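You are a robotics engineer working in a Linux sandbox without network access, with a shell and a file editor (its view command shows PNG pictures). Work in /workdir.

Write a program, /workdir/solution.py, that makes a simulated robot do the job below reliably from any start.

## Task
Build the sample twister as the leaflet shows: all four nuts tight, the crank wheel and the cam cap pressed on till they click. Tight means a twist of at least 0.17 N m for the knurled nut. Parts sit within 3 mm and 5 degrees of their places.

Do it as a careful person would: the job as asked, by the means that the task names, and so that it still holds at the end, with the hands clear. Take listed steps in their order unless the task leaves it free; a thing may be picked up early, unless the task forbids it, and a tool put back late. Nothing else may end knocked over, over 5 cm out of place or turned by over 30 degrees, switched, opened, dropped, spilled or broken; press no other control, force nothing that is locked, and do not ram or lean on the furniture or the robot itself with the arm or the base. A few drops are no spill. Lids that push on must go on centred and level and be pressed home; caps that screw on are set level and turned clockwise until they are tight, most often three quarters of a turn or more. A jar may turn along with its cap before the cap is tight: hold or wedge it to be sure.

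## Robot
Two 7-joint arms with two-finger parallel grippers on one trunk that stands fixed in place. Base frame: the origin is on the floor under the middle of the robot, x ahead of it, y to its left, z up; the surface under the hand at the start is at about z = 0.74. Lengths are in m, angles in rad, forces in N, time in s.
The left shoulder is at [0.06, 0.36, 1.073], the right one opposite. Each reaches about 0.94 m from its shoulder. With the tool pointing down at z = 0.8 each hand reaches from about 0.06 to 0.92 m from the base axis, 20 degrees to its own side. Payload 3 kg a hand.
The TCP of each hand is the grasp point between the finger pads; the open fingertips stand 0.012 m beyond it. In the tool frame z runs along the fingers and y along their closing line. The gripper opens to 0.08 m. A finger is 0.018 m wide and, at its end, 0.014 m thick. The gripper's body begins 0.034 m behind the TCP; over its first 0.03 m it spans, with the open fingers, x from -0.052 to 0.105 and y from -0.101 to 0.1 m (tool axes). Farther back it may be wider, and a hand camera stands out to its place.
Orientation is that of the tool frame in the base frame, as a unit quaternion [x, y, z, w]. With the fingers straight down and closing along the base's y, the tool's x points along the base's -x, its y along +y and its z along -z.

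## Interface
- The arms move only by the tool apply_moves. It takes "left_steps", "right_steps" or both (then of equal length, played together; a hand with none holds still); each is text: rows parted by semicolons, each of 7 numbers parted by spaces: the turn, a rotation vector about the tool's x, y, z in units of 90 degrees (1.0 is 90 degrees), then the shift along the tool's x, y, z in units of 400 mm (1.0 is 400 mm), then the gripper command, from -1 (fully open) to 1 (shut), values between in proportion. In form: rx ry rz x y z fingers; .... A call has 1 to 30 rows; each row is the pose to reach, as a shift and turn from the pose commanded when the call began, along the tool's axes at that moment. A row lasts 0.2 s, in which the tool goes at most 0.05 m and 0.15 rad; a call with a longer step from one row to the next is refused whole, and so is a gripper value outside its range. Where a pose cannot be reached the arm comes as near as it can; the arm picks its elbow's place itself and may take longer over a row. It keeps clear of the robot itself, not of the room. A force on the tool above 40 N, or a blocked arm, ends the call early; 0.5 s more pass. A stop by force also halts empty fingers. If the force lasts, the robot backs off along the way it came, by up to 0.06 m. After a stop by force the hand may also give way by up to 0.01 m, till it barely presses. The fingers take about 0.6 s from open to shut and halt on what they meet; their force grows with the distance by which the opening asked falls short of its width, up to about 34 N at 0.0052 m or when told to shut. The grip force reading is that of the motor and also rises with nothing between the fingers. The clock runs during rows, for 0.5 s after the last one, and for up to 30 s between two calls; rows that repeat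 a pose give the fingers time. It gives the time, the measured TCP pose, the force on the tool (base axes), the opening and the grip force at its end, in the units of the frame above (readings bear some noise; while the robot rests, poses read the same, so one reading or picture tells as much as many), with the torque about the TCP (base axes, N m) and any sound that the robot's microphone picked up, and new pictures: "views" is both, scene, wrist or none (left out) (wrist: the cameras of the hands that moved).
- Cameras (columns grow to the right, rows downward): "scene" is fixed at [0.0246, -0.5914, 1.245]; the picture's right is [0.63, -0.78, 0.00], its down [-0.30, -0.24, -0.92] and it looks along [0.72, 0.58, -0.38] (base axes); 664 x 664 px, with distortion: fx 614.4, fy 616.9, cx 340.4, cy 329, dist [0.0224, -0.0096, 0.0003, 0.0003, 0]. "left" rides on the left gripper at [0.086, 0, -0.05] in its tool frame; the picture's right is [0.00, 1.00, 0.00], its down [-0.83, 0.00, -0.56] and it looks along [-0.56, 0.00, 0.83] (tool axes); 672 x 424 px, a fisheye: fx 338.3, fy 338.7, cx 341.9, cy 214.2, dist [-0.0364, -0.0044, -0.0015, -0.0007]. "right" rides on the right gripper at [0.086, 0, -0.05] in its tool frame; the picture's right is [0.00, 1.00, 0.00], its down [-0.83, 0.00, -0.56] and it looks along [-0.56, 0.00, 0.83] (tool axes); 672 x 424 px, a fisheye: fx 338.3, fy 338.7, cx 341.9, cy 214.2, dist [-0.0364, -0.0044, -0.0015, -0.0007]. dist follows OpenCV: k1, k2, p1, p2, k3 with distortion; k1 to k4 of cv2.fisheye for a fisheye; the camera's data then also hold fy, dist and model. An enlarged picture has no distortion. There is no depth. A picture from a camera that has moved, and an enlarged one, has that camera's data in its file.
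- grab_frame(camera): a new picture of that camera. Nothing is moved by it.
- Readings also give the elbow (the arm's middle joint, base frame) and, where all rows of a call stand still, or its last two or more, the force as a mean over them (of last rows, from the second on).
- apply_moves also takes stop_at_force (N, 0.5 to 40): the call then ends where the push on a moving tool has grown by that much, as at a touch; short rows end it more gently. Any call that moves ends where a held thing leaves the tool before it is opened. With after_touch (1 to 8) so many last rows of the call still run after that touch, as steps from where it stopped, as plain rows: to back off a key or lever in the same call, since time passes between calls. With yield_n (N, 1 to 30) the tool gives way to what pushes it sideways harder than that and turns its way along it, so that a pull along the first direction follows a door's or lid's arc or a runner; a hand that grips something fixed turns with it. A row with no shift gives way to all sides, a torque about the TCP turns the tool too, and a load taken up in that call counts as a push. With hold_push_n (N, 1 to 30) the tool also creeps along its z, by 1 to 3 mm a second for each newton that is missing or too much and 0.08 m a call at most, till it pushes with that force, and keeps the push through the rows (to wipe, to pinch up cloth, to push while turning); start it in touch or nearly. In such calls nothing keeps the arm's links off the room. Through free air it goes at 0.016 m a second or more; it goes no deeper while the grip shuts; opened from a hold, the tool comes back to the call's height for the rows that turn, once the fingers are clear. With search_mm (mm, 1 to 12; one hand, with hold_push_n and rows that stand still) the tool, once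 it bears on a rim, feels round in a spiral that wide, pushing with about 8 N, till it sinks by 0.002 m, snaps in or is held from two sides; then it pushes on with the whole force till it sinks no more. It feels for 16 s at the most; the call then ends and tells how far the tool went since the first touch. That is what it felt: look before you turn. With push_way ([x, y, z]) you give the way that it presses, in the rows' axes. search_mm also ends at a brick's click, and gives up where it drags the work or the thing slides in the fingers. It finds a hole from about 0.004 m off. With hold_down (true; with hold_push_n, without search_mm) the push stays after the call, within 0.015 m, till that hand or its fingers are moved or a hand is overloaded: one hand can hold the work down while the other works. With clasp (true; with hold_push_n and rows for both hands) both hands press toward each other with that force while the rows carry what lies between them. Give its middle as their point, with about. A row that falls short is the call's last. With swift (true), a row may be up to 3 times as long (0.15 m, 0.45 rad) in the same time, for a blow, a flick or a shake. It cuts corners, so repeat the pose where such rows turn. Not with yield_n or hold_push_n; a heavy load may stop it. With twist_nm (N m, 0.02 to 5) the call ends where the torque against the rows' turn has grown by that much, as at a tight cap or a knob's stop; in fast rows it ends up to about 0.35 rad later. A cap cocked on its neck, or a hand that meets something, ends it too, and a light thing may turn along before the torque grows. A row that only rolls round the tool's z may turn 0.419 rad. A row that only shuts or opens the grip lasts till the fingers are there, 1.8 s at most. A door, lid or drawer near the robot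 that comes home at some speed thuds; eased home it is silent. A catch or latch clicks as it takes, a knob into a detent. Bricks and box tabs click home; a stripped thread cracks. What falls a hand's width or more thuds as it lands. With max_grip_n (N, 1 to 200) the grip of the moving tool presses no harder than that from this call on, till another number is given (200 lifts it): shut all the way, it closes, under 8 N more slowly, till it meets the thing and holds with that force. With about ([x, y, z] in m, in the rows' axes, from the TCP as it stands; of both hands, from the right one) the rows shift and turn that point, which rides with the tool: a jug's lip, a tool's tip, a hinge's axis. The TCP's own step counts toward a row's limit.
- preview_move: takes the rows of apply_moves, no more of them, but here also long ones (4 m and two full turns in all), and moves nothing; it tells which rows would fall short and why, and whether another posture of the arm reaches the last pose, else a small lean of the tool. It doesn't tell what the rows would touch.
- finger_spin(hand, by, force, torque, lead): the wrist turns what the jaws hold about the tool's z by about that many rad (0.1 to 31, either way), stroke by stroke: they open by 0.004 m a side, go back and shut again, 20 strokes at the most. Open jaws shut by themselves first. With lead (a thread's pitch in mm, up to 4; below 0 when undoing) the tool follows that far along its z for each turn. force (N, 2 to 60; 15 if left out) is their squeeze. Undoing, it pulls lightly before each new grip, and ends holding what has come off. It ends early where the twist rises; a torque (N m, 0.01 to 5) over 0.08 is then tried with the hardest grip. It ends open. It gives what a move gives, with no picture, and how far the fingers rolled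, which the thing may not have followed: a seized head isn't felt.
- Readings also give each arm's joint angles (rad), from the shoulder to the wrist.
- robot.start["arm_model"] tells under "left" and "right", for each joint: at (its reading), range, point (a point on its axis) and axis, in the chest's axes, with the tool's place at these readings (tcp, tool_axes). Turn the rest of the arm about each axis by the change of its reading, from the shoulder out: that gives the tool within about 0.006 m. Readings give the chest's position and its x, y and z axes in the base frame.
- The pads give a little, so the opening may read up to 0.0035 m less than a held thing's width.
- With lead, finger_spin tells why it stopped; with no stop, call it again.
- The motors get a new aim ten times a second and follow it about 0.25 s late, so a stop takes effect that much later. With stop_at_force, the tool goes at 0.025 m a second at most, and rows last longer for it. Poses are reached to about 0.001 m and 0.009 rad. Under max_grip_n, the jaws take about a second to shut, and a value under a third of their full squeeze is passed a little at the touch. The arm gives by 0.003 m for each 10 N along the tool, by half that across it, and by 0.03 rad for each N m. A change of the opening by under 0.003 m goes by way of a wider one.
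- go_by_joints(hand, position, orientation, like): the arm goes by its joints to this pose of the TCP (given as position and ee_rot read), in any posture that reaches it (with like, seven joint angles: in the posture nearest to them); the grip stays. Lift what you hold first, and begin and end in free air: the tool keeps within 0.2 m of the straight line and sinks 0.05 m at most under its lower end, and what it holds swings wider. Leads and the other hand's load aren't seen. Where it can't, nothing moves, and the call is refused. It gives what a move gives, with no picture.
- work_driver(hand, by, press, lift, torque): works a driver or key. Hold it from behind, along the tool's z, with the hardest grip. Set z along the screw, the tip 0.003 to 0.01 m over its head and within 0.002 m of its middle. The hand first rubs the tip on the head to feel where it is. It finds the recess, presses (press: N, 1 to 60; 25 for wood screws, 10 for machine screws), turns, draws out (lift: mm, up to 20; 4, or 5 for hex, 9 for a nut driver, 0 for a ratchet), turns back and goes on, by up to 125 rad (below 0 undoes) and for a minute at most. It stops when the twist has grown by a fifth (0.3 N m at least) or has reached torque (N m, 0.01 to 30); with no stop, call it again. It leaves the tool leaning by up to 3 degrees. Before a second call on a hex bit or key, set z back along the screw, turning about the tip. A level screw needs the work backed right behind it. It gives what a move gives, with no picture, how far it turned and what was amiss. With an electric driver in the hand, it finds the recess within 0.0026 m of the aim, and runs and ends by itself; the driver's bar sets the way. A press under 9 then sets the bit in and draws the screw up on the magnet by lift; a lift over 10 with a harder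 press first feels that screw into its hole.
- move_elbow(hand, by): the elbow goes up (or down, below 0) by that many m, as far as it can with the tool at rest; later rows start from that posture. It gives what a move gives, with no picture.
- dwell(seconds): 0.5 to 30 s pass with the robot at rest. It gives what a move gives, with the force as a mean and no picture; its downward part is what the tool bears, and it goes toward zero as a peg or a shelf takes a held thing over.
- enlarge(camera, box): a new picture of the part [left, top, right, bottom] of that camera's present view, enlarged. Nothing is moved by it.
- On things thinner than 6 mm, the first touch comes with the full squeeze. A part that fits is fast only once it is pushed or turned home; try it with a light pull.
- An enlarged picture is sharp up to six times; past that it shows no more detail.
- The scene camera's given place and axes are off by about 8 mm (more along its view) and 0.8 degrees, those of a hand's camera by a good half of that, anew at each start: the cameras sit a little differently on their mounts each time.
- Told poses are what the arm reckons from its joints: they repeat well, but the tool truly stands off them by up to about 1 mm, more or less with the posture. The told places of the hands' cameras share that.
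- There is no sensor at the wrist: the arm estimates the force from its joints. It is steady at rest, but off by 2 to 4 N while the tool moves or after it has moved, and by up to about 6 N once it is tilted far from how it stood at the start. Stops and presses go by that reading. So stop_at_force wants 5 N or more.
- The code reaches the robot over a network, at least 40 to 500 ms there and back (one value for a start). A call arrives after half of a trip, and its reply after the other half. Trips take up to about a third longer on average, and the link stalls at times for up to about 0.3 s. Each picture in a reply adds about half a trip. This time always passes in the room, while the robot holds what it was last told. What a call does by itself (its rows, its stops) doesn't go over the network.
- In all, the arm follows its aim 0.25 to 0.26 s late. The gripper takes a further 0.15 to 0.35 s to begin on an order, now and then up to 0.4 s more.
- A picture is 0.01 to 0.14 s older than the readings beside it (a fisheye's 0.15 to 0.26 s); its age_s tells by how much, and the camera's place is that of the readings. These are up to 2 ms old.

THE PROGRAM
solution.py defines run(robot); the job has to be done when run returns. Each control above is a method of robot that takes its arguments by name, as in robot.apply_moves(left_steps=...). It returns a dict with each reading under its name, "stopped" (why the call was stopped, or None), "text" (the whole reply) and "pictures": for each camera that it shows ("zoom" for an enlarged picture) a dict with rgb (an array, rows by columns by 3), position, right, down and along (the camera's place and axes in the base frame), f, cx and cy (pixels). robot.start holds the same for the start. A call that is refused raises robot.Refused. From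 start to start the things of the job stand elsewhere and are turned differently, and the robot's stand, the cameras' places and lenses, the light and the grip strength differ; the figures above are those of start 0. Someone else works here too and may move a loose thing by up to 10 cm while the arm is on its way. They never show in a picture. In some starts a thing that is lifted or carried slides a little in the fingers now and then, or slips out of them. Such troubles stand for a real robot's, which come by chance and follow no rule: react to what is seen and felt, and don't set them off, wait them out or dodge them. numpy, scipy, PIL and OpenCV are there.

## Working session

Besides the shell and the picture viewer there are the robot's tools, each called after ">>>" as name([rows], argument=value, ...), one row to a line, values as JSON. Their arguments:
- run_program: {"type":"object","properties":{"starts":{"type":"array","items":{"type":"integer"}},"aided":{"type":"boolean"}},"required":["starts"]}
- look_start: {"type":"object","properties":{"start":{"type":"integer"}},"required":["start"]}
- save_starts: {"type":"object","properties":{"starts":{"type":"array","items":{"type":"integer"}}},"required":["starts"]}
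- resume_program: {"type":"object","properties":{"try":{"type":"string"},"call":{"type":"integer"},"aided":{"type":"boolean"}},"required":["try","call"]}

Start 0 reads:
t: 0.0
left_position: [0.5695, 0.2528, 1.0801]
left_ee_rot: [-0.001, 1.0, 0.0, 0.0]
left_force: [0.0, 0.0, 0.0]
left_ft_torque: [0.0, 0.0, 0.0]
left_grip_width: 0.0799
left_grip_force: 0.0
left_joint angles: [0.134, -0.086, 0.072, 2.147, 0.007, 1.082, 0.202]
left_elbow: [0.114, 0.347, 1.3952]
right_position: [0.5609, -0.1706, 1.12]
right_ee_rot: [0.0, 1.0, 0.0, 0.0]
right_force: [0.0, 0.0, 0.0]
right_ft_torque: [0.0, 0.0, 0.0]
right_grip_width: 0.0799
right_grip_force: 0.1
right_joint angles: [0.274, -0.068, 0.086, 2.023, 0.007, 1.189, 0.358]
right_elbow: [0.1159, -0.337, 1.394]
chest position: [-0.0, 0.0001, 1.0729]
chest axes: [[1.0, -0.0004, 0.0], [0.0004, 1.0, 0.0], [0.0, 0.0, 1.0]]
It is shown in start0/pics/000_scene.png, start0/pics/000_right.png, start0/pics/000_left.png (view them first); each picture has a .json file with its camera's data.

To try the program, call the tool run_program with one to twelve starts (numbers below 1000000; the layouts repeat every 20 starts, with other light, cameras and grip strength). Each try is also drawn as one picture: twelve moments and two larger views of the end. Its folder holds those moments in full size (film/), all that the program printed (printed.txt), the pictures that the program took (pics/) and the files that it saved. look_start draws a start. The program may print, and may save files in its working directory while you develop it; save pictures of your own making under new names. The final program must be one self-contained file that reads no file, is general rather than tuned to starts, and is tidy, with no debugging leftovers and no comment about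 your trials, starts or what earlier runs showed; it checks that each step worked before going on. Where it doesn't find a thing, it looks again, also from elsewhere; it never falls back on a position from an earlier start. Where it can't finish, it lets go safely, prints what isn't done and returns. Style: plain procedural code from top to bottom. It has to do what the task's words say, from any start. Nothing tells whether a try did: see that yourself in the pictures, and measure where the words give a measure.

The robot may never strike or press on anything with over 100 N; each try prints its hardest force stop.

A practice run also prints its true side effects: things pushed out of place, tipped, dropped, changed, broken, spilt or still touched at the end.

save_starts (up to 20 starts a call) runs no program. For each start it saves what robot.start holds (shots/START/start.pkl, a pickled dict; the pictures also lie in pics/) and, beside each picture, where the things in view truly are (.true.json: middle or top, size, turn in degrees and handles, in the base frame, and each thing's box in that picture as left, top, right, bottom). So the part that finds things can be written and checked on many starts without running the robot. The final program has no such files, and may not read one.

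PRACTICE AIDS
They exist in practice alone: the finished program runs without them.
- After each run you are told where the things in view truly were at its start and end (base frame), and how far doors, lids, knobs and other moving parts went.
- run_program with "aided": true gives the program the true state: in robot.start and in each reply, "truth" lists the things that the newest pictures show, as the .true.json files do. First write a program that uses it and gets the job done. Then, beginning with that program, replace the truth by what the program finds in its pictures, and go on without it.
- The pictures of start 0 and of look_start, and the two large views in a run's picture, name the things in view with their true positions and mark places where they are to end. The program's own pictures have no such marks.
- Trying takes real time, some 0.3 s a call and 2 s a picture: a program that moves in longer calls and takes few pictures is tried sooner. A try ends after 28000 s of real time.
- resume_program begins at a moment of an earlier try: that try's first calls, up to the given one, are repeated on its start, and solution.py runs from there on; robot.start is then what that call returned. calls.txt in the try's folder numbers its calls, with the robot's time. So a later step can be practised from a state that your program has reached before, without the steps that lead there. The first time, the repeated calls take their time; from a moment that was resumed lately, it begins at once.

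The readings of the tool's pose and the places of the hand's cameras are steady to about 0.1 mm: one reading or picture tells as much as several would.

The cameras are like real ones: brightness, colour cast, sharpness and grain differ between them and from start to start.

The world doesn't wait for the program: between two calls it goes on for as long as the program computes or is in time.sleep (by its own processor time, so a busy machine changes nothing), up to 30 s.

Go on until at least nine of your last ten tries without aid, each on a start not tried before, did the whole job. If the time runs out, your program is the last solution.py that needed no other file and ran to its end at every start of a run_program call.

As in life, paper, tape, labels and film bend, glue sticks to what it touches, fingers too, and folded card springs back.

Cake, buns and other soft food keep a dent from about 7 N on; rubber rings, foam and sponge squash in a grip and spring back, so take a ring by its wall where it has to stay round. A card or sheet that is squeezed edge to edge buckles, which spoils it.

```bash
cd /workdir; ls -laR . | head -50; cat start0/pics/*.json; nproc; free -g; python3 -c "import cv2, numpy, scipy; print(cv2.__version__, numpy.__version__, scipy.__version__)"
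```

```text
.:
total 16
drwxr-xr-x  4 agent agent 4096 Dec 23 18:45 .
drwxr-xr-x 22 root  root  4096 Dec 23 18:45 ..
drwxr-xr-x  2 agent agent 4096 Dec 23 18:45 pics
drwxr-xr-x  3 agent agent 4096 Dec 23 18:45 start0

./pics:
total 8
drwxr-xr-x 2 agent agent 4096 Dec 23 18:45 .
drwxr-xr-x 4 agent agent 4096 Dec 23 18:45 ..

./start0:
total 12
drwxr-xr-x 3 agent agent 4096 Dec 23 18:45 .
drwxr-xr-x 4 agent agent 4096 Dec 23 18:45 ..
drwxr-xr-x 2 agent agent 4096 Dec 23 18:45 pics

./start0/pics:
total 1484
drwxr-xr-x 2 agent agent   4096 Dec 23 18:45 .
drwxr-xr-x 3 agent agent   4096 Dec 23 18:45 ..
-rw-r--r-- 1 agent agent    275 Jan  1  1970 000_left.json
-rw-r--r-- 1 agent agent 423227 Jan  1  1970 000_left.png
-rw-r--r-- 1 agent agent    275 Jan  1  1970 000_right.json
-rw-r--r-- 1 agent agent 435349 Jan  1  1970 000_right.png
-rw-r--r-- 1 agent agent    274 Jan  1  1970 000_scene.json
-rw-r--r-- 1 agent agent 631859 Jan  1  1970 000_scene.png
{"position": [0.4827, 0.2522, 1.1297], "right": [-0.0029, 1.0, -0.0003], "down": [0.8276, 0.0026, 0.5612], "along": [0.5612, 0.0015, -0.8276], "f": 338.3, "cx": 341.9, "cy": 214.2, "fy": 338.7, "dist": [-0.0364, -0.0044, -0.0015, -0.0007], "model": "fisheye", "age_s": 0.222}{"position": [0.4744, -0.1703, 1.1693], "right": [-0.0009, 1.0, 0.0001], "down": [0.8273, 0.0007, 0.5618], "along": [0.5618, 0.0005, -0.8273], "f": 338.3, "cx": 341.9, "cy": 214.2, "fy": 338.7, "dist": [-0.0364, -0.0044, -0.0015, -0.0007], "model": "fisheye", "age_s": 0.197}{"position": [0.0246, -0.5914, 1.245], "right": [0.6283, -0.778, 0.0], "down": [-0.2982, -0.2409, -0.9236], "along": [0.7185, 0.5803, -0.3834], "f": 614.4, "cx": 340.4, "cy": 329.0, "fy": 616.9, "dist": [0.0224, -0.0096, 0.0003, 0.0003, 0], "model": "radial", "age_s": 0.04}2
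               total        used        free      shared  buff/cache   available
Mem:               3           0           3           0           0           3
Swap:              0           0           0
4.12.0 2.3.5 1.16.1
```

View /workdir/start0/pics/000_scene.png

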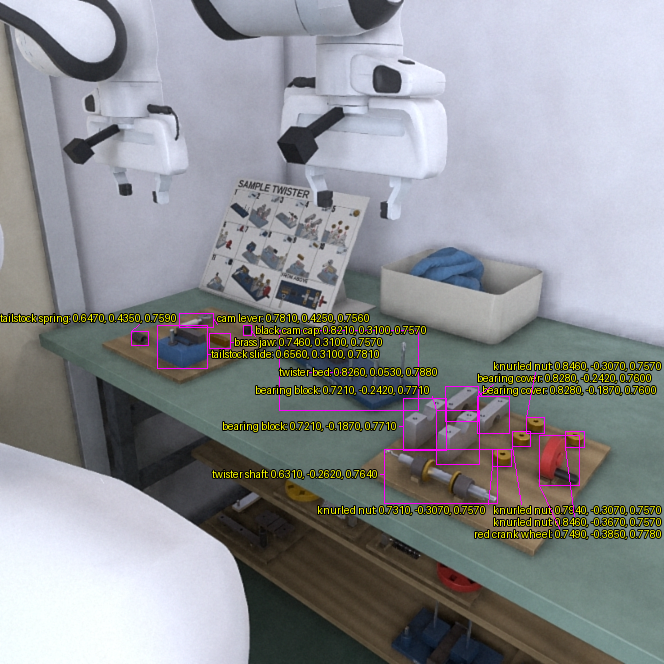

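View /workdir/start0/pics/000_right.png

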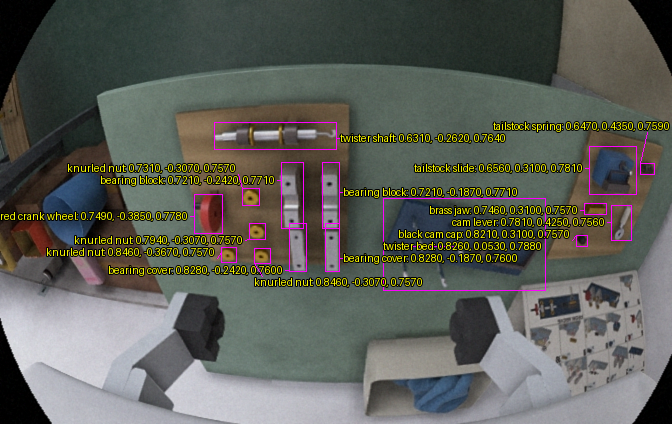

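View /workdir/start0/pics/000_left.png

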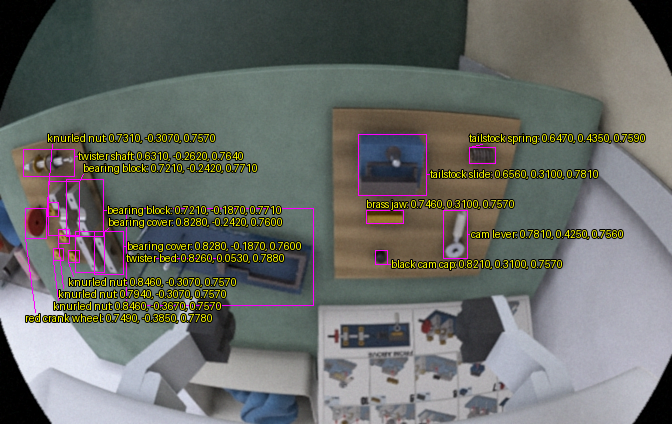

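>>> save_starts(starts=[0,1,2,3,4,5,6,7,8,9,10,11,12,13,14,15,16,17,18,19])

```text
shots/0: start.pkl, pics/000_scene.true.json, pics/000_right.true.json, pics/000_left.true.json
shots/1: start.pkl, pics/000_scene.true.json, pics/000_right.true.json, pics/000_left.true.json
shots/2: start.pkl, pics/000_scene.true.json, pics/000_right.true.json, pics/000_left.true.json
shots/3: start.pkl, pics/000_scene.true.json, pics/000_right.true.json, pics/000_left.true.json
shots/4: start.pkl, pics/000_scene.true.json, pics/000_right.true.json, pics/000_left.true.json
shots/5: start.pkl, pics/000_scene.true.json, pics/000_right.true.json, pics/000_left.true.json
shots/6: start.pkl, pics/000_scene.true.json, pics/000_right.true.json, pics/000_left.true.json
shots/7: start.pkl, pics/000_scene.true.json, pics/000_right.true.json, pics/000_left.true.json
shots/8: start.pkl, pics/000_scene.true.json, pics/000_right.true.json, pics/000_left.true.json
shots/9: start.pkl, pics/000_scene.true.json, pics/000_right.true.json, pics/000_left.true.json
shots/10: start.pkl, pics/000_scene.true.json, pics/000_right.true.json, pics/000_left.true.json
shots/11: start.pkl, pics/000_scene.true.json, pics/000_right.true.json, pics/000_left.true.json
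shots/12: start.pkl, pics/000_scene.true.json, pics/000_right.true.json, pics/000_left.true.json
shots/13: start.pkl, pics/000_scene.true.json, pics/000_right.true.json, pics/000_left.true.json
shots/14: start.pkl, pics/000_scene.true.json, pics/000_right.true.json, pics/000_left.true.json
shots/15: start.pkl, pics/000_scene.true.json, pics/000_right.true.json, pics/000_left.true.json
shots/16: start.pkl, pics/000_scene.true.json, pics/000_right.true.json, pics/000_left.true.json
shots/17: start.pkl, pics/000_scene.true.json, pics/000_right.true.json, pics/000_left.true.json
shots/18: start.pkl, pics/000_scene.true.json, pics/000_right.true.json, pics/000_left.true.json
shots/19: start.pkl, pics/000_scene.true.json, pics/000_right.true.json, pics/000_left.true.json
```

```bash
cd /workdir; cat > solution.py <<'E'
import numpy as np
from PIL import Image
def run(robot):
    print(robot.start.keys())
    print(robot.start['text'])
    print(robot.start['arm_model'])
    print(robot.start.get('truth'))
    r=robot.enlarge(camera='scene',box=[190,165,380,325])
    print(r['text'])
    print({k:(v if k!='rgb' else v.shape) for k,v in r['pictures']['zoom'].items()})
    r=robot.enlarge(camera='scene',box=[210,175,320,255])
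    r=robot.enlarge(camera='scene',box=[260,185,370,265])
    r=robot.enlarge(camera='scene',box=[195,235,305,315])
    r=robot.enlarge(camera='scene',box=[250,240,360,320])
    r=robot.enlarge(camera='scene',box=[270,310,430,430])
    r=robot.enlarge(camera='scene',box=[100,290,270,390])
    r=robot.enlarge(camera='scene',box=[370,370,620,560])
E
```

```text
(no output)
```

>>> run_program(starts=[0], aided=true)

```text
start 0: the program ran to its end; ended at 3 s after 8 calls; force stops 0; side effects: none; picture: runs/002_start0/film.png
truly, at the start (base frame, m): twister bed middle [0.826, 0.053, 0.788], turned -104.0 degrees; bearing block middle [0.721, -0.187, 0.771], turned -90.0 degrees; bearing cover middle [0.828, -0.187, 0.76], turned -90.0 degrees; bearing block middle [0.721, -0.242, 0.771], turned -90.0 degrees; bearing cover middle [0.828, -0.242, 0.76], turned -90.0 degrees; twister shaft middle [0.631, -0.262, 0.764], turned 0.0 degrees; tailstock slide middle [0.656, 0.31, 0.781], turned -90.0 degrees; tailstock spring middle [0.647, 0.435, 0.759], turned 180.0 degrees; brass jaw middle [0.746, 0.31, 0.757], turned -90.0 degrees; cam lever middle [0.781, 0.425, 0.756], turned -90.0 degrees; knurled nut middle [0.846, -0.307, 0.757], turned -90.0 degrees; knurled nut middle [0.794, -0.307, 0.757], turned -90.0 degrees; knurled nut middle [0.846, -0.367, 0.757], turned -90.0 degrees; knurled nut middle [0.731, -0.307, 0.757], turned -90.0 degrees; red crank wheel middle [0.749, -0.385, 0.778], turned 180.0 degrees; black cam cap middle [0.821, 0.31, 0.757], turned -90.0 degrees
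truly, at the end (base frame, m): twister bed middle [0.826, 0.053, 0.788], turned -104.0 degrees; bearing block middle [0.721, -0.187, 0.771], turned -90.0 degrees; bearing cover middle [0.828, -0.187, 0.76], turned -90.0 degrees; bearing block middle [0.721, -0.242, 0.771], turned -90.0 degrees; bearing cover middle [0.828, -0.242, 0.76], turned -90.0 degrees; twister shaft middle [0.631, -0.262, 0.764], turned 0.0 degrees; tailstock slide middle [0.656, 0.31, 0.781], turned -90.0 degrees; tailstock spring middle [0.647, 0.435, 0.759], turned 180.0 degrees; brass jaw middle [0.746, 0.31, 0.757], turned -90.0 degrees; cam lever middle [0.781, 0.425, 0.756], turned -90.0 degrees; knurled nut middle [0.846, -0.307, 0.757], turned -90.0 degrees; knurled nut middle [0.794, -0.307, 0.757], turned -90.0 degrees; knurled nut middle [0.846, -0.367, 0.757], turned -90.0 degrees; knurled nut middle [0.731, -0.307, 0.757], turned -90.0 degrees; red crank wheel middle [0.749, -0.385, 0.778], turned 180.0 degrees; black cam cap middle [0.821, 0.31, 0.757], turned -90.0 degrees
 [0.74, 0.836]}, {'name': 'bearing block', 'centre': [0.721, -0.187, 0.771], 'size': [0.02, 0.084, 0.044], 'yaw': -90.0, 'tilt': 0, 'foot_top_z': [0.749, 0.793]}, {'name': 'bearing cover', 'centre': [0.828, -0.187, 0.76], 'size': [0.02, 0.084, 0.022], 'yaw': -90.0, 'tilt': 0, 'foot_top_z': [0.749, 0.771]}, {'name': 'bearing block', 'centre': [0.721, -0.242, 0.771], 'size': [0.02, 0.084, 0.044], 'yaw': -90.0, 'tilt': 0, 'foot_top_z': [0.749, 0.793]}, {'name': 'bearing cover', 'centre': [0.828, -0.242, 0.76], 'size': [0.02, 0.084, 0.022], 'yaw': -90.0, 'tilt': 0, 'foot_top_z': [0.749, 0.771]}, {'name': 'twister shaft', 'centre': [0.631, -0.262, 0.764], 'size': [0.031, 0.031, 0.168], 'yaw': 0.0, 'tilt': 90, 'foot_top_z':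 [0.749, 0.78]}, {'name': 'tailstock slide', 'centre': [0.656, 0.31, 0.781], 'size': [0.075, 0.058, 0.065], 'yaw': -90.0, 'tilt': 0, 'foot_top_z': [0.749, 0.814]}, {'name': 'tailstock spring', 'centre': [0.647, 0.435, 0.759], 'size': [0.02, 0.02, 0.035], 'yaw': 180.0, 'tilt': 90, 'foot_top_z': [0.748, 0.77]}, {'name': 'brass jaw', 'centre': [0.746, 0.31, 0.757], 'size': [0.05, 0.013, 0.016], 'yaw': -90.0, 'tilt': 0, 'foot_top_z': [0.749, 0.765]}, {'name': 'cam lever', 'centre': [0.781, 0.425, 0.756], 'size': [0.03, 0.081, 0.014], 'yaw': -90.0, 'tilt': 0, 'foot_top_z': [0.749, 0.763]}, {'name': 'knurled nut', 'centre': [0.846, -0.307, 0.757], 'size': [0.025, 0.025, 0.016], 'yaw': -90.0, 'tilt': 0, 'foot_top_z': [0.749, 0.765]}, {'name': 'knurled nut', 'centre': [0.794, -0.307, 0.757], 'size': [0.025, 0.025, 0.016], 'yaw': -90.0, 'tilt': 0, 'foot_top_z': [0.749, 0.765]}, {'name': 'knurled nut', 'centre': [0.846, -0.367, 0.757], 'size': [0.025, 0.025, 0.016], 'yaw': -90.0, 'tilt': 0, 'foot_top_z': [0.749, 0.765]}, {'name': 'knurled nut', 'centre': [0.731, -0.307, 0.757], 'size': [0.025, 0.025, 0.016], 'yaw': -90.0, 'tilt': 0, 'foot_top_z': [0.749, 0.765]}, {'name': 'red crank wheel', 'centre': [0.749, -0.385, 0.778], 'size': [0.058, 0.058, 0.044], 'yaw': 180.0, 'tilt': 90, 'foot_top_z': [0.748, 0.808]}, {'name': 'black cam cap', 'centre': [0.821, 0.31, 0.757], 'size': [0.018, 0.018, 0.016], 'yaw': -90.0, 'tilt': 0, 'foot_top_z': [0.749, 0.764]}]
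3.50 times; it has an f, cx and cy of its own
{'position': array([ 0.0246, -0.5914,  1.245 ]), 'right': array([ 0.6283, -0.778 ,  0.    ]), 'down': array([-0.2982, -0.2409, -0.9236]), 'along': array([ 0.7185,  0.5803, -0.3834]), 'f': 2148.3, 'cx': 525.4, 'cy': 624.0, 'age_s': 0.053, 'rgb': (664, 664, 3)}
```

```bash
cd /workdir; ls -R runs | head -60; head -c 6000 runs/002_start0/printed.txt; echo; cat shots/0/pics/000_scene.true.json | head -c 2500; cat runs/002_start0/calls.txt
```

```text
runs:
002_start0

runs/002_start0:
calls.txt
film
film.png
pics
printed.txt
solution.py

runs/002_start0/film:
00_0s.png
01_0s.png
02_0s.png
03_0s.png
04_0s.png
05_0s.png
06_3s.png
07_3s.png
08_3s.png
09_3s.png
10_3s.png
11_3s.png

runs/002_start0/pics:
000_left.json
000_left.png
000_right.json
000_right.png
000_scene.json
000_scene.png
001_zoom.json
001_zoom.png
002_zoom.json
002_zoom.png
003_zoom.json
003_zoom.png
004_zoom.json
004_zoom.png
005_zoom.json
005_zoom.png
006_zoom.json
006_zoom.png
007_zoom.json
007_zoom.png
008_zoom.json
008_zoom.png
dict_keys(['stopped', 'text', 't', 'left_position', 'left_ee_rot', 'left_force', 'left_ft_torque', 'left_grip_width', 'left_grip_force', 'left_joint angles', 'left_elbow', 'right_position', 'right_ee_rot', 'right_force', 'right_ft_torque', 'right_grip_width', 'right_grip_force', 'right_joint angles', 'right_elbow', 'chest position', 'chest axes', 'truth', 'pictures', 'arm_model'])
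t: 0.0
left_position: [0.5695, 0.2528, 1.0801]
left_ee_rot: [-0.001, 1.0, 0.0, 0.0]
left_force: [0.0, 0.0, 0.0]
left_ft_torque: [0.0, 0.0, 0.0]
left_grip_width: 0.0799
left_grip_force: 0.0
left_joint angles: [0.134, -0.086, 0.072, 2.147, 0.007, 1.082, 0.202]
left_elbow: [0.114, 0.347, 1.3952]
right_position: [0.5609, -0.1706, 1.12]
right_ee_rot: [0.0, 1.0, 0.0, 0.0]
right_force: [0.0, 0.0, 0.0]
right_ft_torque: [0.0, 0.0, 0.0]
right_grip_width: 0.0799
right_grip_force: 0.1
right_joint angles: [0.274, -0.068, 0.086, 2.023, 0.007, 1.189, 0.358]
right_elbow: [0.1159, -0.337, 1.394]
chest position: [-0.0, 0.0001, 1.0729]
chest axes: [[1.0, -0.0004, 0.0], [0.0004, 1.0, 0.0], [0.0, 0.0, 1.0]]
{'left': {'at': [0.13422, -0.08622, 0.07121, 2.14658, 0.00768, 1.08176, 0.20333], 'range': [[-2.86234, 2.86234], [-1.72788, 1.72788], [-2.86234, 2.86234], [0.10472, 3.03687], [-2.86234, 2.86234], [-0.57596, 3.12414], [-3.64774, 2.07694]], 'point': [[0.06, 0.36, 0.0], [0.06, 0.36, 0.0], [0.033, 0.3636, 0.3148], [0.1135, 0.3469, 0.3219], [0.4834, 0.2706, 0.2141], [0.4834, 0.2706, 0.2141], [0.5695, 0.2529, 0.1071]], 'axis': [[0.0, 0.0, -1.0], [0.1338, 0.991, 0.0], [0.0854, -0.0115, -0.9963], [0.2037, 0.979, 0.0061], [-0.8646, 0.177, 0.4703], [0.2002, 0.9798, -0.0006], [0.0007, 0.0005, 1.0]], 'slides': [False, False, False, False, False, False, False], 'tcp': [0.5694, 0.2529, 0.0071], 'tool_axes': [[-1.0, -0.0018, 0.0007], [-0.0018, 1.0, -0.0005], [-0.0007, -0.0005, -1.0]]}, 'right': {'at': [0.27349, -0.06894, 0.08622, 2.02231, 0.00628, 1.18822, 0.35727], 'range': [[-2.86234, 2.86234], [-1.72788, 1.72788], [-2.86234, 2.86234], [0.10472, 3.03687], [-2.86234, 2.86234], [-0.57596, 3.12414], [-3.64774, 2.07694]], 'point': [[0.06, -0.36, 0.0], [0.06, -0.36, 0.0], [0.0391, -0.3659, 0.3153], [0.1161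, -0.3369, 0.3209], [0.4785, -0.2011, 0.254], [0.4785, -0.2011, 0.254], [0.5609, -0.1704, 0.1469]], 'axis': [[0.0, 0.0, 1.0], [-0.2701, 0.9628, 0.0], [-0.0663, -0.0186, 0.9976], [-0.3518, 0.9361, -0.0059], [0.8691, 0.3242, -0.3736], [-0.3496, 0.9369, 0.0], [-0.0002, -0.0001, -1.0]], 'slides': [False, False, False, False, False, False, False], 'tcp': [0.5609, -0.1704, 0.0469], 'tool_axes': [[-1.0, 0.0002, 0.0002], [0.0002, 1.0, -0.0001], [-0.0002, -0.0001, -1.0]]}}
[{'name': 'twister bed', 'centre': [0.826, 0.053, 0.788], 'size': [0.29, 0.104, 0.096], 'yaw': -104.0, 'tilt': 0, 'foot_top_z': [0.74, 0.836]}, {'name': 'bearing block', 'centre': [0.721, -0.187, 0.771], 'size': [0.02, 0.084, 0.044], 'yaw': -90.0, 'tilt': 0, 'foot_top_z': [0.749, 0.793]}, {'name': 'bearing cover', 'centre': [0.828, -0.187, 0.76], 'size': [0.02, 0.084, 0.022], 'yaw': -90.0, 'tilt': 0, 'foot_top_z': [0.749, 0.771]}, {'name': 'bearing block', 'centre': [0.721, -0.242, 0.771], 'size': [0.02, 0.084, 0.044], 'yaw': -90.0, 'tilt': 0, 'foot_top_z': [0.749, 0.793]}, {'name': 'bearing cover', 'centre': [0.828, -0.242, 0.76], 'size': [0.02, 0.084, 0.022], 'yaw': -90.0, 'tilt': 0, 'foot_top_z': [0.749, 0.771]}, {'name': 'twister shaft', 'centre': [0.631, -0.262, 0.764], 'size': [0.031, 0.031, 0.168], 'yaw': 0.0, 'tilt': 90, 'foot_top_z': [0.749, 0.78]}, {'name': 'tailstock slide', 'centre': [0.656, 0.31, 0.781], 'size': [0.075, 0.058, 0.065], 'yaw': -90.0, 'tilt': 0, 'foot_top_z': [0.749, 0.814]}, {'name': 'tailstock spring', 'centre': [0.647, 0.435, 0.759], 'size': [0.02, 0.02, 0.035], 'yaw': 180.0, 'tilt': 90, 'foot_top_z': [0.748, 0.77]}, {'name': 'brass jaw', 'centre': [0.746, 0.31, 0.757], 'size': [0.05, 0.013, 0.016], 'yaw': -90.0, 'tilt': 0, 'foot_top_z': [0.749, 0.765]}, {'name': 'cam lever', 'centre':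 [0.781, 0.425, 0.756], 'size': [0.03, 0.081, 0.014], 'yaw': -90.0, 'tilt': 0, 'foot_top_z': [0.749, 0.763]}, {'name': 'knurled nut', 'centre': [0.846, -0.307, 0.757], 'size': [0.025, 0.025, 0.016], 'yaw': -90.0, 'tilt': 0, 'foot_top_z': [0.749, 0.765]}, {'name': 'knurled nut', 'centre': [0.794, -0.307, 0.757], 'size': [0.025, 0.025, 0.016], 'yaw': -90.0, 'tilt': 0, 'foot_top_z': [0.749, 0.765]}, {'name': 'knurled nut', 'centre': [0.846, -0.367, 0.757], 'size': [0.025, 0.025, 0.016], 'yaw': -90.0, 'tilt': 0, 'foot_top_z': [0.749, 0.765]}, {'name': 'knurled nut', 'centre': [0.731, -0.307, 0.757], 'size': [0.025, 0.025, 0.016], 'yaw': -90.0, 'tilt': 0, 'foot_top_z': [0.749, 0.765]}, {'name': 'red crank wheel', 'centre': [0.749, -0.385, 0.778], 'size': [0.058, 0.058, 0.044], 'yaw': 180.0, 'tilt': 90, 'foot_top_z': [0.748, 0.808]}, {'name': 'black cam cap', 'centre': [0.821, 0.31, 0.757], 'size': [0.018, 0.018, 0.016], 'yaw': -90.0, 'tilt': 0, 'foot_top_z': [0.749, 0.764]}]
3.50 times; it has an f, cx and cy of its own
{'position': array([ 0.0246, -0.5914,  1.245 ]), 'right': array([ 0.6283, -0.778 ,  0.    ]), 'down': array([-0.2982, -0.2409, -0.9236]), 'along': array([ 0.7185,  0.5803, -0.3834]), 'f': 2148.3, 'cx': 525.4, 'cy': 624.0, 'age_s': 0.053, 'rgb': (664, 664, 3)}

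{"time_s": 0.0, "things": [{"name": "twister bed", "centre": [0.826, 0.053, 0.788], "size": [0.29, 0.104, 0.096], "yaw": -104.0, "tilt": 0, "foot_top_z": [0.74, 0.836], "box": [279, 330, 418, 410]}, {"name": "bearing block", "centre": [0.721, -0.187, 0.771], "size": [0.02, 0.084, 0.044], "yaw": -90.0, "tilt": 0, "foot_top_z": [0.749, 0.793], "box": [403, 398, 446, 450]}, {"name": "bearing cover", "centre": [0.828, -0.187, 0.76], "size": [0.02, 0.084, 0.022], "yaw": -90.0, "tilt": 0, "foot_top_z": [0.749, 0.771], "box": [445, 386, 478, 421]}, {"name": "bearing block", "centre": [0.721, -0.242, 0.771], "size": [0.02, 0.084, 0.044], "yaw": -90.0, "tilt": 0, "foot_top_z": [0.749, 0.793], "box": [436, 410, 479, 464]}, {"name": "bearing cover", "centre": [0.828, -0.242, 0.76], "size": [0.02, 0.084, 0.022], "yaw": -90.0, "tilt": 0, "foot_top_z": [0.749, 0.771], "box": [477, 396, 509, 433]}, {"name": "twister shaft", "centre": [0.631, -0.262, 0.764], "size": [0.031, 0.031, 0.168], "yaw": 0.0, "tilt": 90, "foot_top_z": [0.749, 0.78], "box": [384, 449, 497, 503]}, {"name": "tailstock slide", "centre": [0.656, 0.31, 0.781], "size": [0.075, 0.058, 0.065], "yaw": -90.0, "tilt": 0, "foot_top_z": [0.749, 0.814], "box": [157, 325, 207, 368]}, {"name": "tailstock spring", "centre": [0.647, 0.435, 0.759], "size": [0.02, 0.02, 0.035], "yaw": 180.0, "tilt": 90, "foot_top_z": [0.748, 0.77], "box": [131, 331, 148, 345]}, {"name": "brass jaw", "centre": [0.746, 0.31, 0.757], "size": [0.05, 0.013, 0.016], "yaw": -90.0, "tilt": 0, "foot_top_z": [0.749, 0.765], "box": [209, 333, 230, 348]}, {"name": "cam lever", "centre": [0.781, 0.425, 0.756], "size": [0.03, 0.081, 0.014], "yaw": -90.0, "tilt": 0, "foot_top_z": [0.749, 0.763], "box": [179, 313, 213, 327]}, {"name": "knurled nut", "centre": [0.846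, -0.307, 0.757], "size": [0.025, 0.025, 0.016], "yaw": -90.0, "tilt": 0, "foot_top_z": [0.749, 0.765], "box": [526, 417, 544, 433]}, {"name": "knurled nut", "centre": [0.794, -0.307, 0.757], "size": [0.025, 0.025, 0.016], "yaw": -90.0, "tilt": 0, "foot_top_z": [0.749, 0.765], "box": [512, 431, 530, 446]}, {"name": "knurled nut", "centre": [0.846, -0.367, 0.757], "size": [0.025, 0.025, 0.016], "yaw": -90.0, "tilt": 0, "foot_top_z": [0.749, 0.765], "box": [565, 431, 584, 447]}, {"name": "knurled nut", "centre": [0.731, -0.307, 0.757], "size": [0.025, 0.025, 0.016], "yaw": -90.0, "tilt": 0, "foot_top_z": [0.749, 0.765], "box": [492, 449, 511, 466]}, {"name": "red crank wheel", "centre": [0.71 0.2 s enlarge
2 0.6 s enlarge
3 1.0 s enlarge
4 1.4 s enlarge
5 1.8 s enlarge
6 2.2 s enlarge
7 2.6 s enlarge
8 3.1 s enlarge
```

View /workdir/runs/002_start0/pics/001_zoom.png

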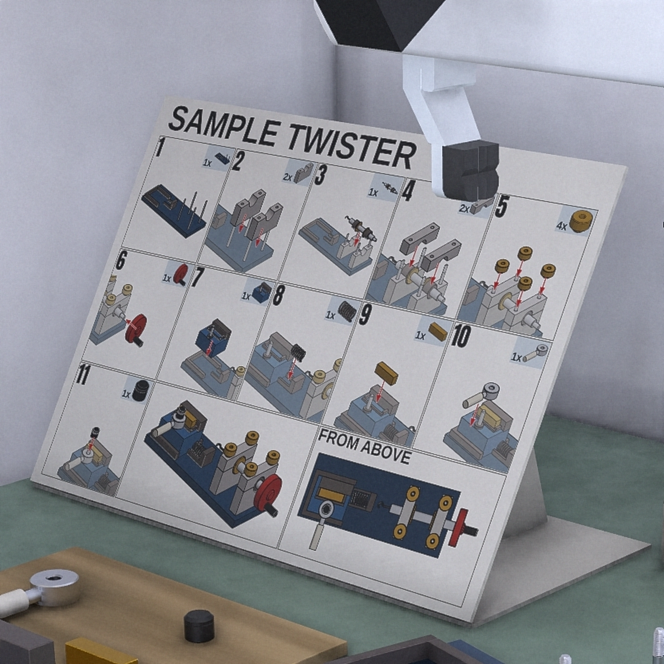

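View /workdir/runs/002_start0/pics/008_zoom.png

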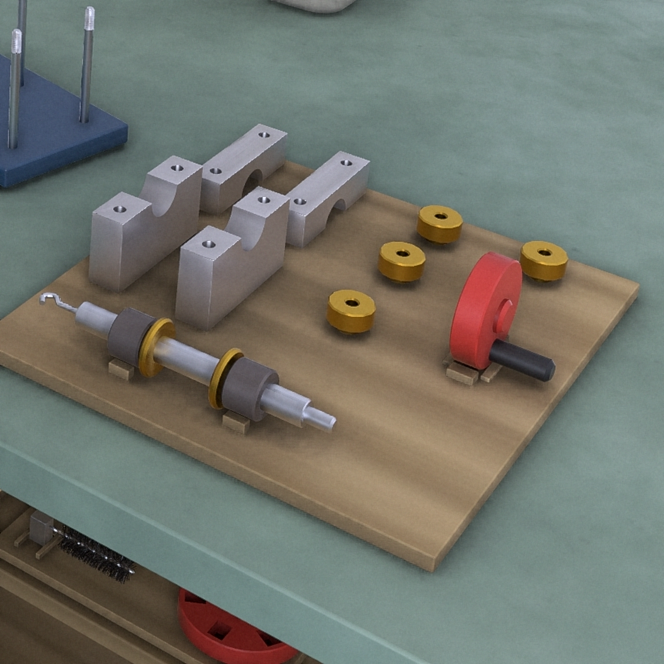

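View /workdir/runs/002_start0/film.png

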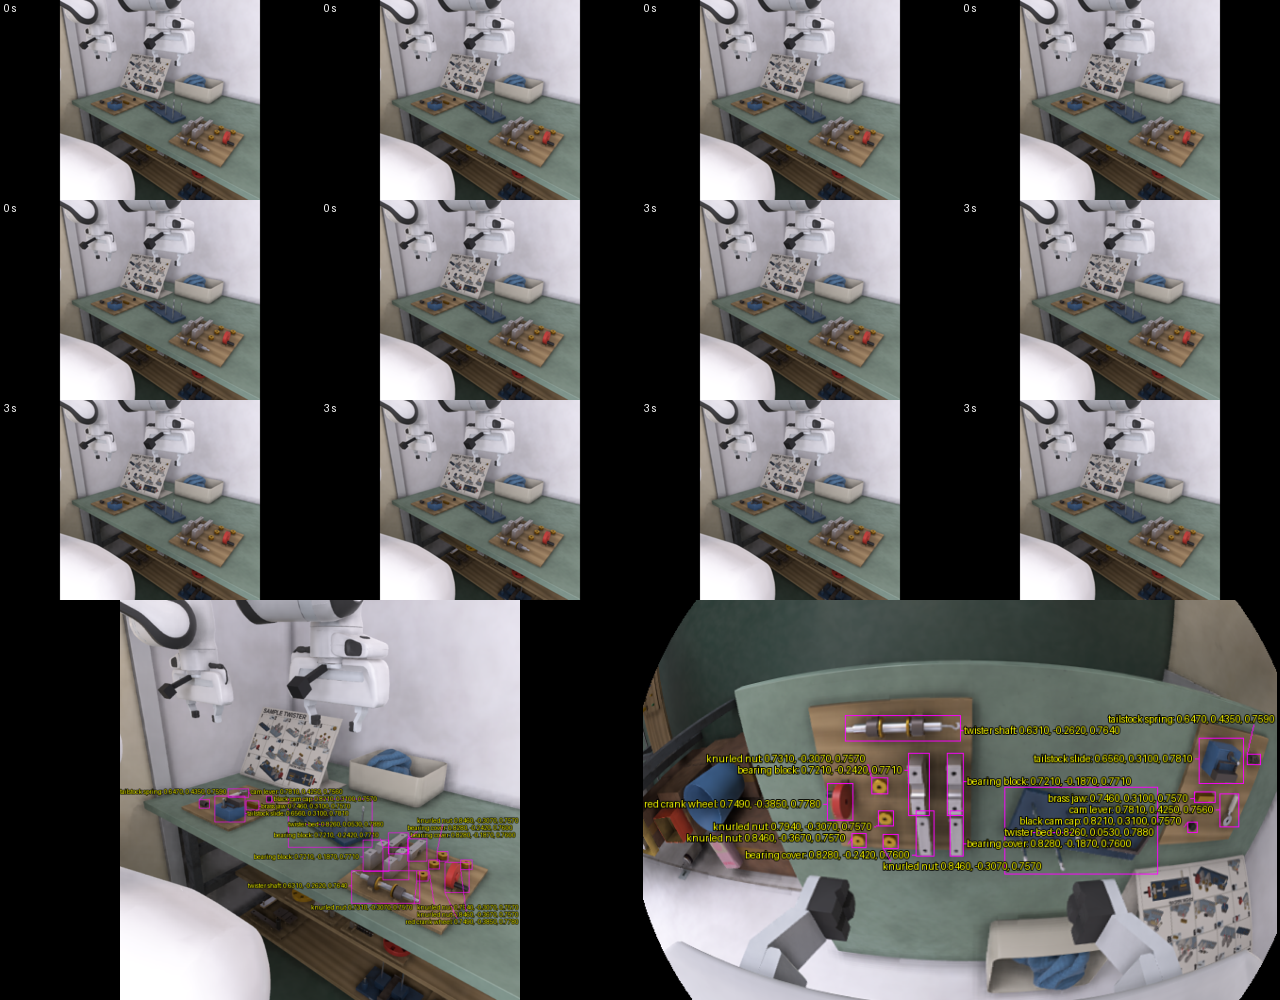

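```bash
cd /workdir; python3 - <<'E'
import json,pickle,numpy as np
for s in range(20):
    d={}
    st=pickle.load(open(f'shots/{s}/start.pkl','rb'))
    T={}
    for c in ['scene','left','right']:
        for t in json.load(open(f'shots/{s}/pics/000_{c}.true.json'))['things']:
            T[(t['name'],tuple(t['centre']))]=t
    print(s, len(T), 'L',st['left_position'],'R',st['right_position'], 'chest',st['chest position'], 'scene',st['pictures']['scene']['position'])
    print('   ', '; '.join(f"{t['name'].split()[-1]} {t['centre'][0]:.3f} {t['centre'][1]:.3f} {t['centre'][2]:.3f} {t['yaw']:.0f}" for t in T.values()))
E
```

```text
0 16 L [0.5695, 0.2528, 1.0801] R [0.5609, -0.1706, 1.12] chest [-0.0, 0.0001, 1.0729] scene [ 0.0246 -0.5914  1.245 ]
    bed 0.826 0.053 0.788 -104; block 0.721 -0.187 0.771 -90; cover 0.828 -0.187 0.760 -90; block 0.721 -0.242 0.771 -90; cover 0.828 -0.242 0.760 -90; shaft 0.631 -0.262 0.764 0; slide 0.656 0.310 0.781 -90; spring 0.647 0.435 0.759 180; jaw 0.746 0.310 0.757 -90; lever 0.781 0.425 0.756 -90; nut 0.846 -0.307 0.757 -90; nut 0.794 -0.307 0.757 -90; nut 0.846 -0.367 0.757 -90; nut 0.731 -0.307 0.757 -90; wheel 0.749 -0.385 0.778 180; cap 0.821 0.310 0.757 -90
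1 16 L [0.5588, 0.2992, 1.0271] R [0.558, -0.1404, 1.0688] chest [0.0, -0.0, 1.0729] scene [-0.0631 -0.9621  1.2397]
    bed 0.879 0.026 0.788 -69; block 0.721 -0.185 0.771 -90; cover 0.828 -0.185 0.760 -90; block 0.721 -0.240 0.771 -90; cover 0.828 -0.240 0.760 -90; shaft 0.631 -0.260 0.764 0; slide 0.656 0.303 0.781 -96; spring 0.659 0.428 0.759 174; jaw 0.745 0.294 0.757 -96; lever 0.791 0.405 0.756 -96; nut 0.846 -0.305 0.757 -90; nut 0.794 -0.305 0.757 -90; nut 0.846 -0.365 0.757 -90; nut 0.731 -0.305 0.757 -90; wheel 0.749 -0.383 0.778 180; cap 0.820 0.286 0.757 -96
2 16 L [0.6018, 0.3434, 1.021] R [0.6621, -0.1835, 1.0424] chest [-0.0001, -0.0001, 1.073] scene [ 0.1189 -0.506   2.0129]
    bed 0.844 0.057 0.788 -91; block 0.721 -0.185 0.771 -90; cover 0.828 -0.185 0.760 -90; block 0.721 -0.240 0.771 -90; cover 0.828 -0.240 0.760 -90; shaft 0.631 -0.260 0.764 0; slide 0.668 0.291 0.781 -90; spring 0.658 0.416 0.759 -180; jaw 0.758 0.292 0.757 -90; lever 0.792 0.407 0.756 -90; nut 0.846 -0.305 0.757 -90; nut 0.794 -0.305 0.757 -90; nut 0.846 -0.365 0.757 -90; nut 0.731 -0.305 0.757 -90; wheel 0.749 -0.383 0.778 180; cap 0.833 0.292 0.757 -90
3 16 L [0.4792, 0.1998, 1.0972] R [0.6635, -0.1456, 1.0401] chest [0.0001, -0.0, 1.0729] scene [ 0.1054 -0.6844  1.1887]
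    bed 0.844 0.041 0.788 -102; block 0.716 -0.184 0.771 -87; cover 0.823 -0.178 0.760 -87; block 0.719 -0.239 0.771 -87; cover 0.826 -0.233 0.760 -87; shaft 0.630 -0.264 0.764 3; slide 0.661 0.294 0.781 -87; spring 0.645 0.418 0.759 -177; jaw 0.751 0.298 0.757 -87; lever 0.779 0.415 0.756 -87; nut 0.848 -0.297 0.757 -87; nut 0.796 -0.300 0.757 -87; nut 0.851 -0.357 0.757 -87; nut 0.733 -0.303 0.757 -87; wheel 0.756 -0.380 0.778 -177; cap 0.826 0.302 0.757 -87
4 16 L [0.584, 0.3709, 1.1067] R [0.5084, -0.1184, 1.034] chest [-0.0001, 0.0001, 1.0728] scene [ 0.0928 -0.5231  1.9896]
    bed 0.844 0.067 0.788 -94; block 0.721 -0.185 0.771 -90; cover 0.828 -0.185 0.760 -90; block 0.721 -0.240 0.771 -90; cover 0.828 -0.240 0.760 -90; shaft 0.631 -0.260 0.764 0; slide 0.656 0.310 0.781 -90; spring 0.647 0.435 0.759 180; jaw 0.746 0.310 0.757 -90; lever 0.781 0.425 0.756 -90; nut 0.846 -0.305 0.757 -90; nut 0.794 -0.305 0.757 -90; nut 0.846 -0.365 0.757 -90; nut 0.731 -0.305 0.757 -90; wheel 0.749 -0.383 0.778 180; cap 0.821 0.310 0.757 -90
5 16 L [0.6236, 0.2573, 1.0433] R [0.591, -0.166, 1.0188] chest [0.0, 0.0, 1.073] scene [ 0.4342 -0.4372  1.753 ]
    bed 0.827 0.038 0.788 -101; block 0.719 -0.179 0.771 -93; cover 0.825 -0.184 0.760 -93; block 0.716 -0.234 0.771 -93; cover 0.823 -0.239 0.760 -93; shaft 0.625 -0.249 0.764 -3; slide 0.655 0.287 0.781 -92; spring 0.649 0.412 0.759 178; jaw 0.745 0.284 0.757 -92; lever 0.783 0.398 0.756 -92; nut 0.837 -0.305 0.757 -93; nut 0.785 -0.302 0.757 -93; nut 0.834 -0.365 0.757 -93; nut 0.722 -0.299 0.757 -93; wheel 0.737 -0.378 0.778 177; cap 0.820 0.282 0.757 -92
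6 16 L [0.504, 0.237, 1.0839] R [0.6199, -0.1862, 1.1105] chest [-0.0001, 0.0001, 1.073] scene [ 0.1714 -0.6843  1.2514]
    bed 0.866 0.038 0.788 -96; block 0.730 -0.177 0.771 -96; cover 0.837 -0.188 0.760 -96; block 0.724 -0.232 0.771 -96; cover 0.831 -0.243 0.760 -96; shaft 0.633 -0.242 0.764 -6; slide 0.652 0.285 0.781 -90; spring 0.643 0.410 0.759 180; jaw 0.742 0.285 0.757 -90; lever 0.777 0.399 0.756 -90; nut 0.842 -0.310 0.757 -96; nut 0.790 -0.304 0.757 -96; nut 0.836 -0.369 0.757 -96; nut 0.728 -0.298 0.757 -96; wheel 0.738 -0.377 0.778 174; cap 0.817 0.284 0.757 -90
7 16 L [0.5449, 0.2587, 1.0203] R [0.4981, -0.1639, 1.1002] chest [0.0, 0.0001, 1.0731] scene [ 0.2171 -0.717   1.9258]
    bed 0.863 0.033 0.788 -95; block 0.716 -0.186 0.771 -89; cover 0.823 -0.184 0.760 -89; block 0.717 -0.241 0.771 -89; cover 0.824 -0.239 0.760 -89; shaft 0.628 -0.263 0.764 1; slide 0.658 0.283 0.781 -87; spring 0.642 0.407 0.759 -177; jaw 0.748 0.288 0.757 -87; lever 0.776 0.405 0.756 -87; nut 0.844 -0.304 0.757 -89; nut 0.792 -0.305 0.757 -89; nut 0.845 -0.364 0.757 -89; nut 0.729 -0.306 0.757 -89; wheel 0.749 -0.384 0.778 -179; cap 0.823 0.292 0.757 -87
8 16 L [0.5437, 0.2918, 1.0539] R [0.6678, -0.2003, 1.0293] chest [0.0001, -0.0, 1.0731] scene [ 0.3708 -0.4574  1.7172]
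    bed 0.851 0.035 0.788 -103; block 0.721 -0.185 0.771 -90; cover 0.828 -0.185 0.760 -90; block 0.721 -0.240 0.771 -90; cover 0.828 -0.240 0.760 -90; shaft 0.631 -0.260 0.764 0; slide 0.662 0.307 0.781 -93; spring 0.659 0.432 0.759 177; jaw 0.752 0.303 0.757 -93; lever 0.792 0.416 0.756 -93; nut 0.846 -0.305 0.757 -90; nut 0.794 -0.305 0.757 -90; nut 0.846 -0.365 0.757 -90; nut 0.731 -0.305 0.757 -90; wheel 0.749 -0.383 0.778 180; cap 0.827 0.299 0.757 -93
9 16 L [0.5027, 0.2385, 1.0269] R [0.5314, -0.1503, 1.0269] chest [0.0, -0.0002, 1.0728] scene [0.4004 0.2617 1.8821]
    bed 0.830 0.039 0.788 -89; block 0.721 -0.185 0.771 -90; cover 0.828 -0.185 0.760 -90; block 0.721 -0.240 0.771 -90; cover 0.828 -0.240 0.760 -90; shaft 0.631 -0.260 0.764 0; slide 0.673 0.294 0.781 -85; spring 0.653 0.417 0.759 -175; jaw 0.763 0.301 0.757 -85; lever 0.787 0.419 0.756 -85; nut 0.846 -0.305 0.757 -90; nut 0.794 -0.305 0.757 -90; nut 0.846 -0.365 0.757 -90; nut 0.731 -0.305 0.757 -90; wheel 0.749 -0.383 0.778 180; cap 0.837 0.307 0.757 -85
10 16 L [0.543, 0.2669, 1.06] R [0.5834, -0.1917, 1.084] chest [-0.0003, 0.0001, 1.073] scene [ 0.3346 -0.8306  1.1778]
    bed 0.850 0.029 0.788 -77; block 0.712 -0.195 0.771 -88; cover 0.819 -0.191 0.760 -88; block 0.714 -0.250 0.771 -88; cover 0.821 -0.246 0.760 -88; shaft 0.625 -0.273 0.764 2; slide 0.661 0.299 0.781 -91; spring 0.654 0.424 0.759 179; jaw 0.751 0.297 0.757 -91; lever 0.788 0.411 0.756 -91; nut 0.842 -0.310 0.757 -88; nut 0.790 -0.312 0.757 -88; nut 0.844 -0.370 0.757 -88; nut 0.727 -0.315 0.757 -88; wheel 0.748 -0.392 0.778 -178; cap 0.826 0.295 0.757 -91
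11 16 L [0.5068, 0.2373, 1.076] R [0.6186, -0.22, 1.1007] chest [0.0001, -0.0001, 1.073] scene [ 0.0255 -0.6189  1.1727]
    bed 0.833 0.066 0.788 -102; block 0.726 -0.177 0.771 -95; cover 0.833 -0.186 0.760 -95; block 0.722 -0.232 0.771 -95; cover 0.828 -0.241 0.760 -95; shaft 0.630 -0.245 0.764 -5; slide 0.653 0.312 0.781 -91; spring 0.646 0.437 0.759 179; jaw 0.743 0.311 0.757 -91; lever 0.779 0.425 0.756 -91; nut 0.841 -0.307 0.757 -95; nut 0.789 -0.303 0.757 -95; nut 0.836 -0.367 0.757 -95; nut 0.727 -0.298 0.757 -95; wheel 0.739 -0.377 0.778 175; cap 0.818 0.310 0.757 -91
12 16 L [0.5994, 0.2808, 1.108] R [0.5579, -0.1538, 1.0697] chest [0.0001, 0.0, 1.0729] scene [ 0.434  -0.1834  1.8682]
    bed 0.818 0.041 0.788 -79; block 0.711 -0.175 0.771 -90; cover 0.818 -0.174 0.760 -90; block 0.712 -0.230 0.771 -90; cover 0.819 -0.229 0.760 -90; shaft 0.622 -0.250 0.764 0; slide 0.654 0.289 0.781 -88; spring 0.642 0.414 0.759 -178; jaw 0.744 0.292 0.757 -88; lever 0.776 0.408 0.756 -88; nut 0.837 -0.294 0.757 -90; nut 0.785 -0.294 0.757 -90; nut 0.838 -0.354 0.757 -90; nut 0.722 -0.295 0.757 -90; wheel 0.741 -0.372 0.778 -180; cap 0.819 0.294 0.757 -88
13 16 L [0.5837, 0.3401, 1.0416] R [0.6118, -0.256, 1.051] chest [-0.0001, 0.0001, 1.0729] scene [ 0.0788 -0.6045  1.9261]
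    bed 0.841 0.031 0.788 -95; block 0.731 -0.182 0.771 -94; cover 0.838 -0.190 0.760 -94; block 0.727 -0.237 0.771 -94; cover 0.833 -0.244 0.760 -94; shaft 0.635 -0.250 0.764 -5; slide 0.684 0.280 0.781 -81; spring 0.656 0.402 0.759 -171; jaw 0.773 0.294 0.757 -81; lever 0.790 0.412 0.756 -81; nut 0.847 -0.311 0.757 -94; nut 0.795 -0.307 0.757 -94; nut 0.842 -0.370 0.757 -94; nut 0.732 -0.302 0.757 -94; wheel 0.744 -0.381 0.778 176; cap 0.847 0.305 0.757 -81
14 16 L [0.4866, 0.2495, 1.1086] R [0.6451, -0.2198, 1.022] chest [0.0001, -0.0, 1.0732] scene [ 0.2142 -0.5909  2.0112]
    bed 0.837 0.061 0.788 -81; block 0.721 -0.185 0.771 -90; cover 0.828 -0.185 0.760 -90; block 0.721 -0.240 0.771 -90; cover 0.828 -0.240 0.760 -90; shaft 0.631 -0.260 0.764 0; slide 0.671 0.308 0.781 -88; spring 0.657 0.433 0.759 -178; jaw 0.761 0.311 0.757 -88; lever 0.791 0.427 0.756 -88; nut 0.846 -0.305 0.757 -90; nut 0.794 -0.305 0.757 -90; nut 0.846 -0.365 0.757 -90; nut 0.731 -0.305 0.757 -90; wheel 0.749 -0.383 0.778 180; cap 0.836 0.314 0.757 -88
15 16 L [0.5252, 0.2226, 1.0797] R [0.516, -0.1319, 1.0433] chest [0.0001, -0.0001, 1.073] scene [ 0.3065 -0.7111  1.4258]
    bed 0.846 0.022 0.788 -61; block 0.716 -0.194 0.771 -90; cover 0.823 -0.195 0.760 -90; block 0.716 -0.249 0.771 -90; cover 0.823 -0.250 0.760 -90; shaft 0.626 -0.269 0.764 -1; slide 0.665 0.302 0.781 -88; spring 0.652 0.427 0.759 -178; jaw 0.755 0.305 0.757 -88; lever 0.786 0.421 0.756 -88; nut 0.841 -0.315 0.757 -90; nut 0.789 -0.315 0.757 -90; nut 0.840 -0.375 0.757 -90; nut 0.726 -0.314 0.757 -90; wheel 0.743 -0.392 0.778 179; cap 0.830 0.307 0.757 -88
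16 16 L [0.6356, 0.2814, 1.0685] R [0.5123, -0.2128, 1.116] chest [-0.0, 0.0, 1.0729] scene [ 0.3215 -0.4397  1.7026]
    bed 0.857 0.026 0.788 -102; block 0.715 -0.181 0.771 -88; cover 0.822 -0.177 0.760 -88; block 0.717 -0.236 0.771 -88; cover 0.824 -0.232 0.760 -88; shaft 0.627 -0.259 0.764 2; slide 0.658 0.300 0.781 -87; spring 0.643 0.424 0.759 -177; jaw 0.748 0.304 0.757 -87; lever 0.777 0.420 0.756 -87; nut 0.844 -0.296 0.757 -88; nut 0.792 -0.298 0.757 -88; nut 0.846 -0.356 0.757 -88; nut 0.729 -0.300 0.757 -88; wheel 0.750 -0.378 0.778 -178; cap 0.823 0.307 0.757 -87
17 16 L [0.6341, 0.2732, 1.0695] R [0.5205, -0.1863, 1.0597] chest [0.0001, -0.0001, 1.073] scene [ 0.0468 -0.6065  1.2676]
    bed 0.818 0.069 0.788 -101; block 0.721 -0.185 0.771 -90; cover 0.828 -0.185 0.760 -90; block 0.721 -0.240 0.771 -90; cover 0.828 -0.240 0.760 -90; shaft 0.631 -0.260 0.764 0; slide 0.656 0.310 0.781 -90; spring 0.647 0.435 0.759 180; jaw 0.746 0.310 0.757 -90; lever 0.781 0.425 0.756 -90; nut 0.846 -0.305 0.757 -90; nut 0.794 -0.305 0.757 -90; nut 0.846 -0.365 0.757 -90; nut 0.731 -0.305 0.757 -90; wheel 0.749 -0.383 0.778 180; cap 0.821 0.310 0.757 -90
18 16 L [0.4723, 0.2588, 1.0987] R [0.5898, -0.2008, 1.0245] chest [0.0002, -0.0, 1.073] scene [ 0.1149 -0.7038  1.1506]
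    bed 0.816 0.041 0.788 -104; block 0.721 -0.185 0.771 -90; cover 0.828 -0.185 0.760 -90; block 0.721 -0.240 0.771 -90; cover 0.828 -0.240 0.760 -90; shaft 0.631 -0.260 0.764 0; slide 0.657 0.304 0.781 -93; spring 0.655 0.429 0.759 177; jaw 0.747 0.299 0.757 -93; lever 0.788 0.412 0.756 -93; nut 0.846 -0.305 0.757 -90; nut 0.794 -0.305 0.757 -90; nut 0.846 -0.365 0.757 -90; nut 0.731 -0.305 0.757 -90; wheel 0.749 -0.383 0.778 180; cap 0.822 0.295 0.757 -93
19 16 L [0.6271, 0.3096, 1.11] R [0.5396, -0.1467, 1.0673] chest [0.0, 0.0, 1.0731] scene [ 0.1716 -0.5541  2.0155]
    bed 0.812 0.067 0.788 -100; block 0.727 -0.185 0.771 -95; cover 0.833 -0.194 0.760 -95; block 0.722 -0.240 0.771 -95; cover 0.829 -0.249 0.760 -95; shaft 0.631 -0.252 0.764 -5; slide 0.656 0.312 0.781 -90; spring 0.645 0.437 0.759 -180; jaw 0.746 0.313 0.757 -90; lever 0.779 0.428 0.756 -90; nut 0.841 -0.315 0.757 -95; nut 0.789 -0.311 0.757 -95; nut 0.836 -0.375 0.757 -95; nut 0.726 -0.305 0.757 -95; wheel 0.738 -0.384 0.778 175; cap 0.821 0.313 0.757 -90
```

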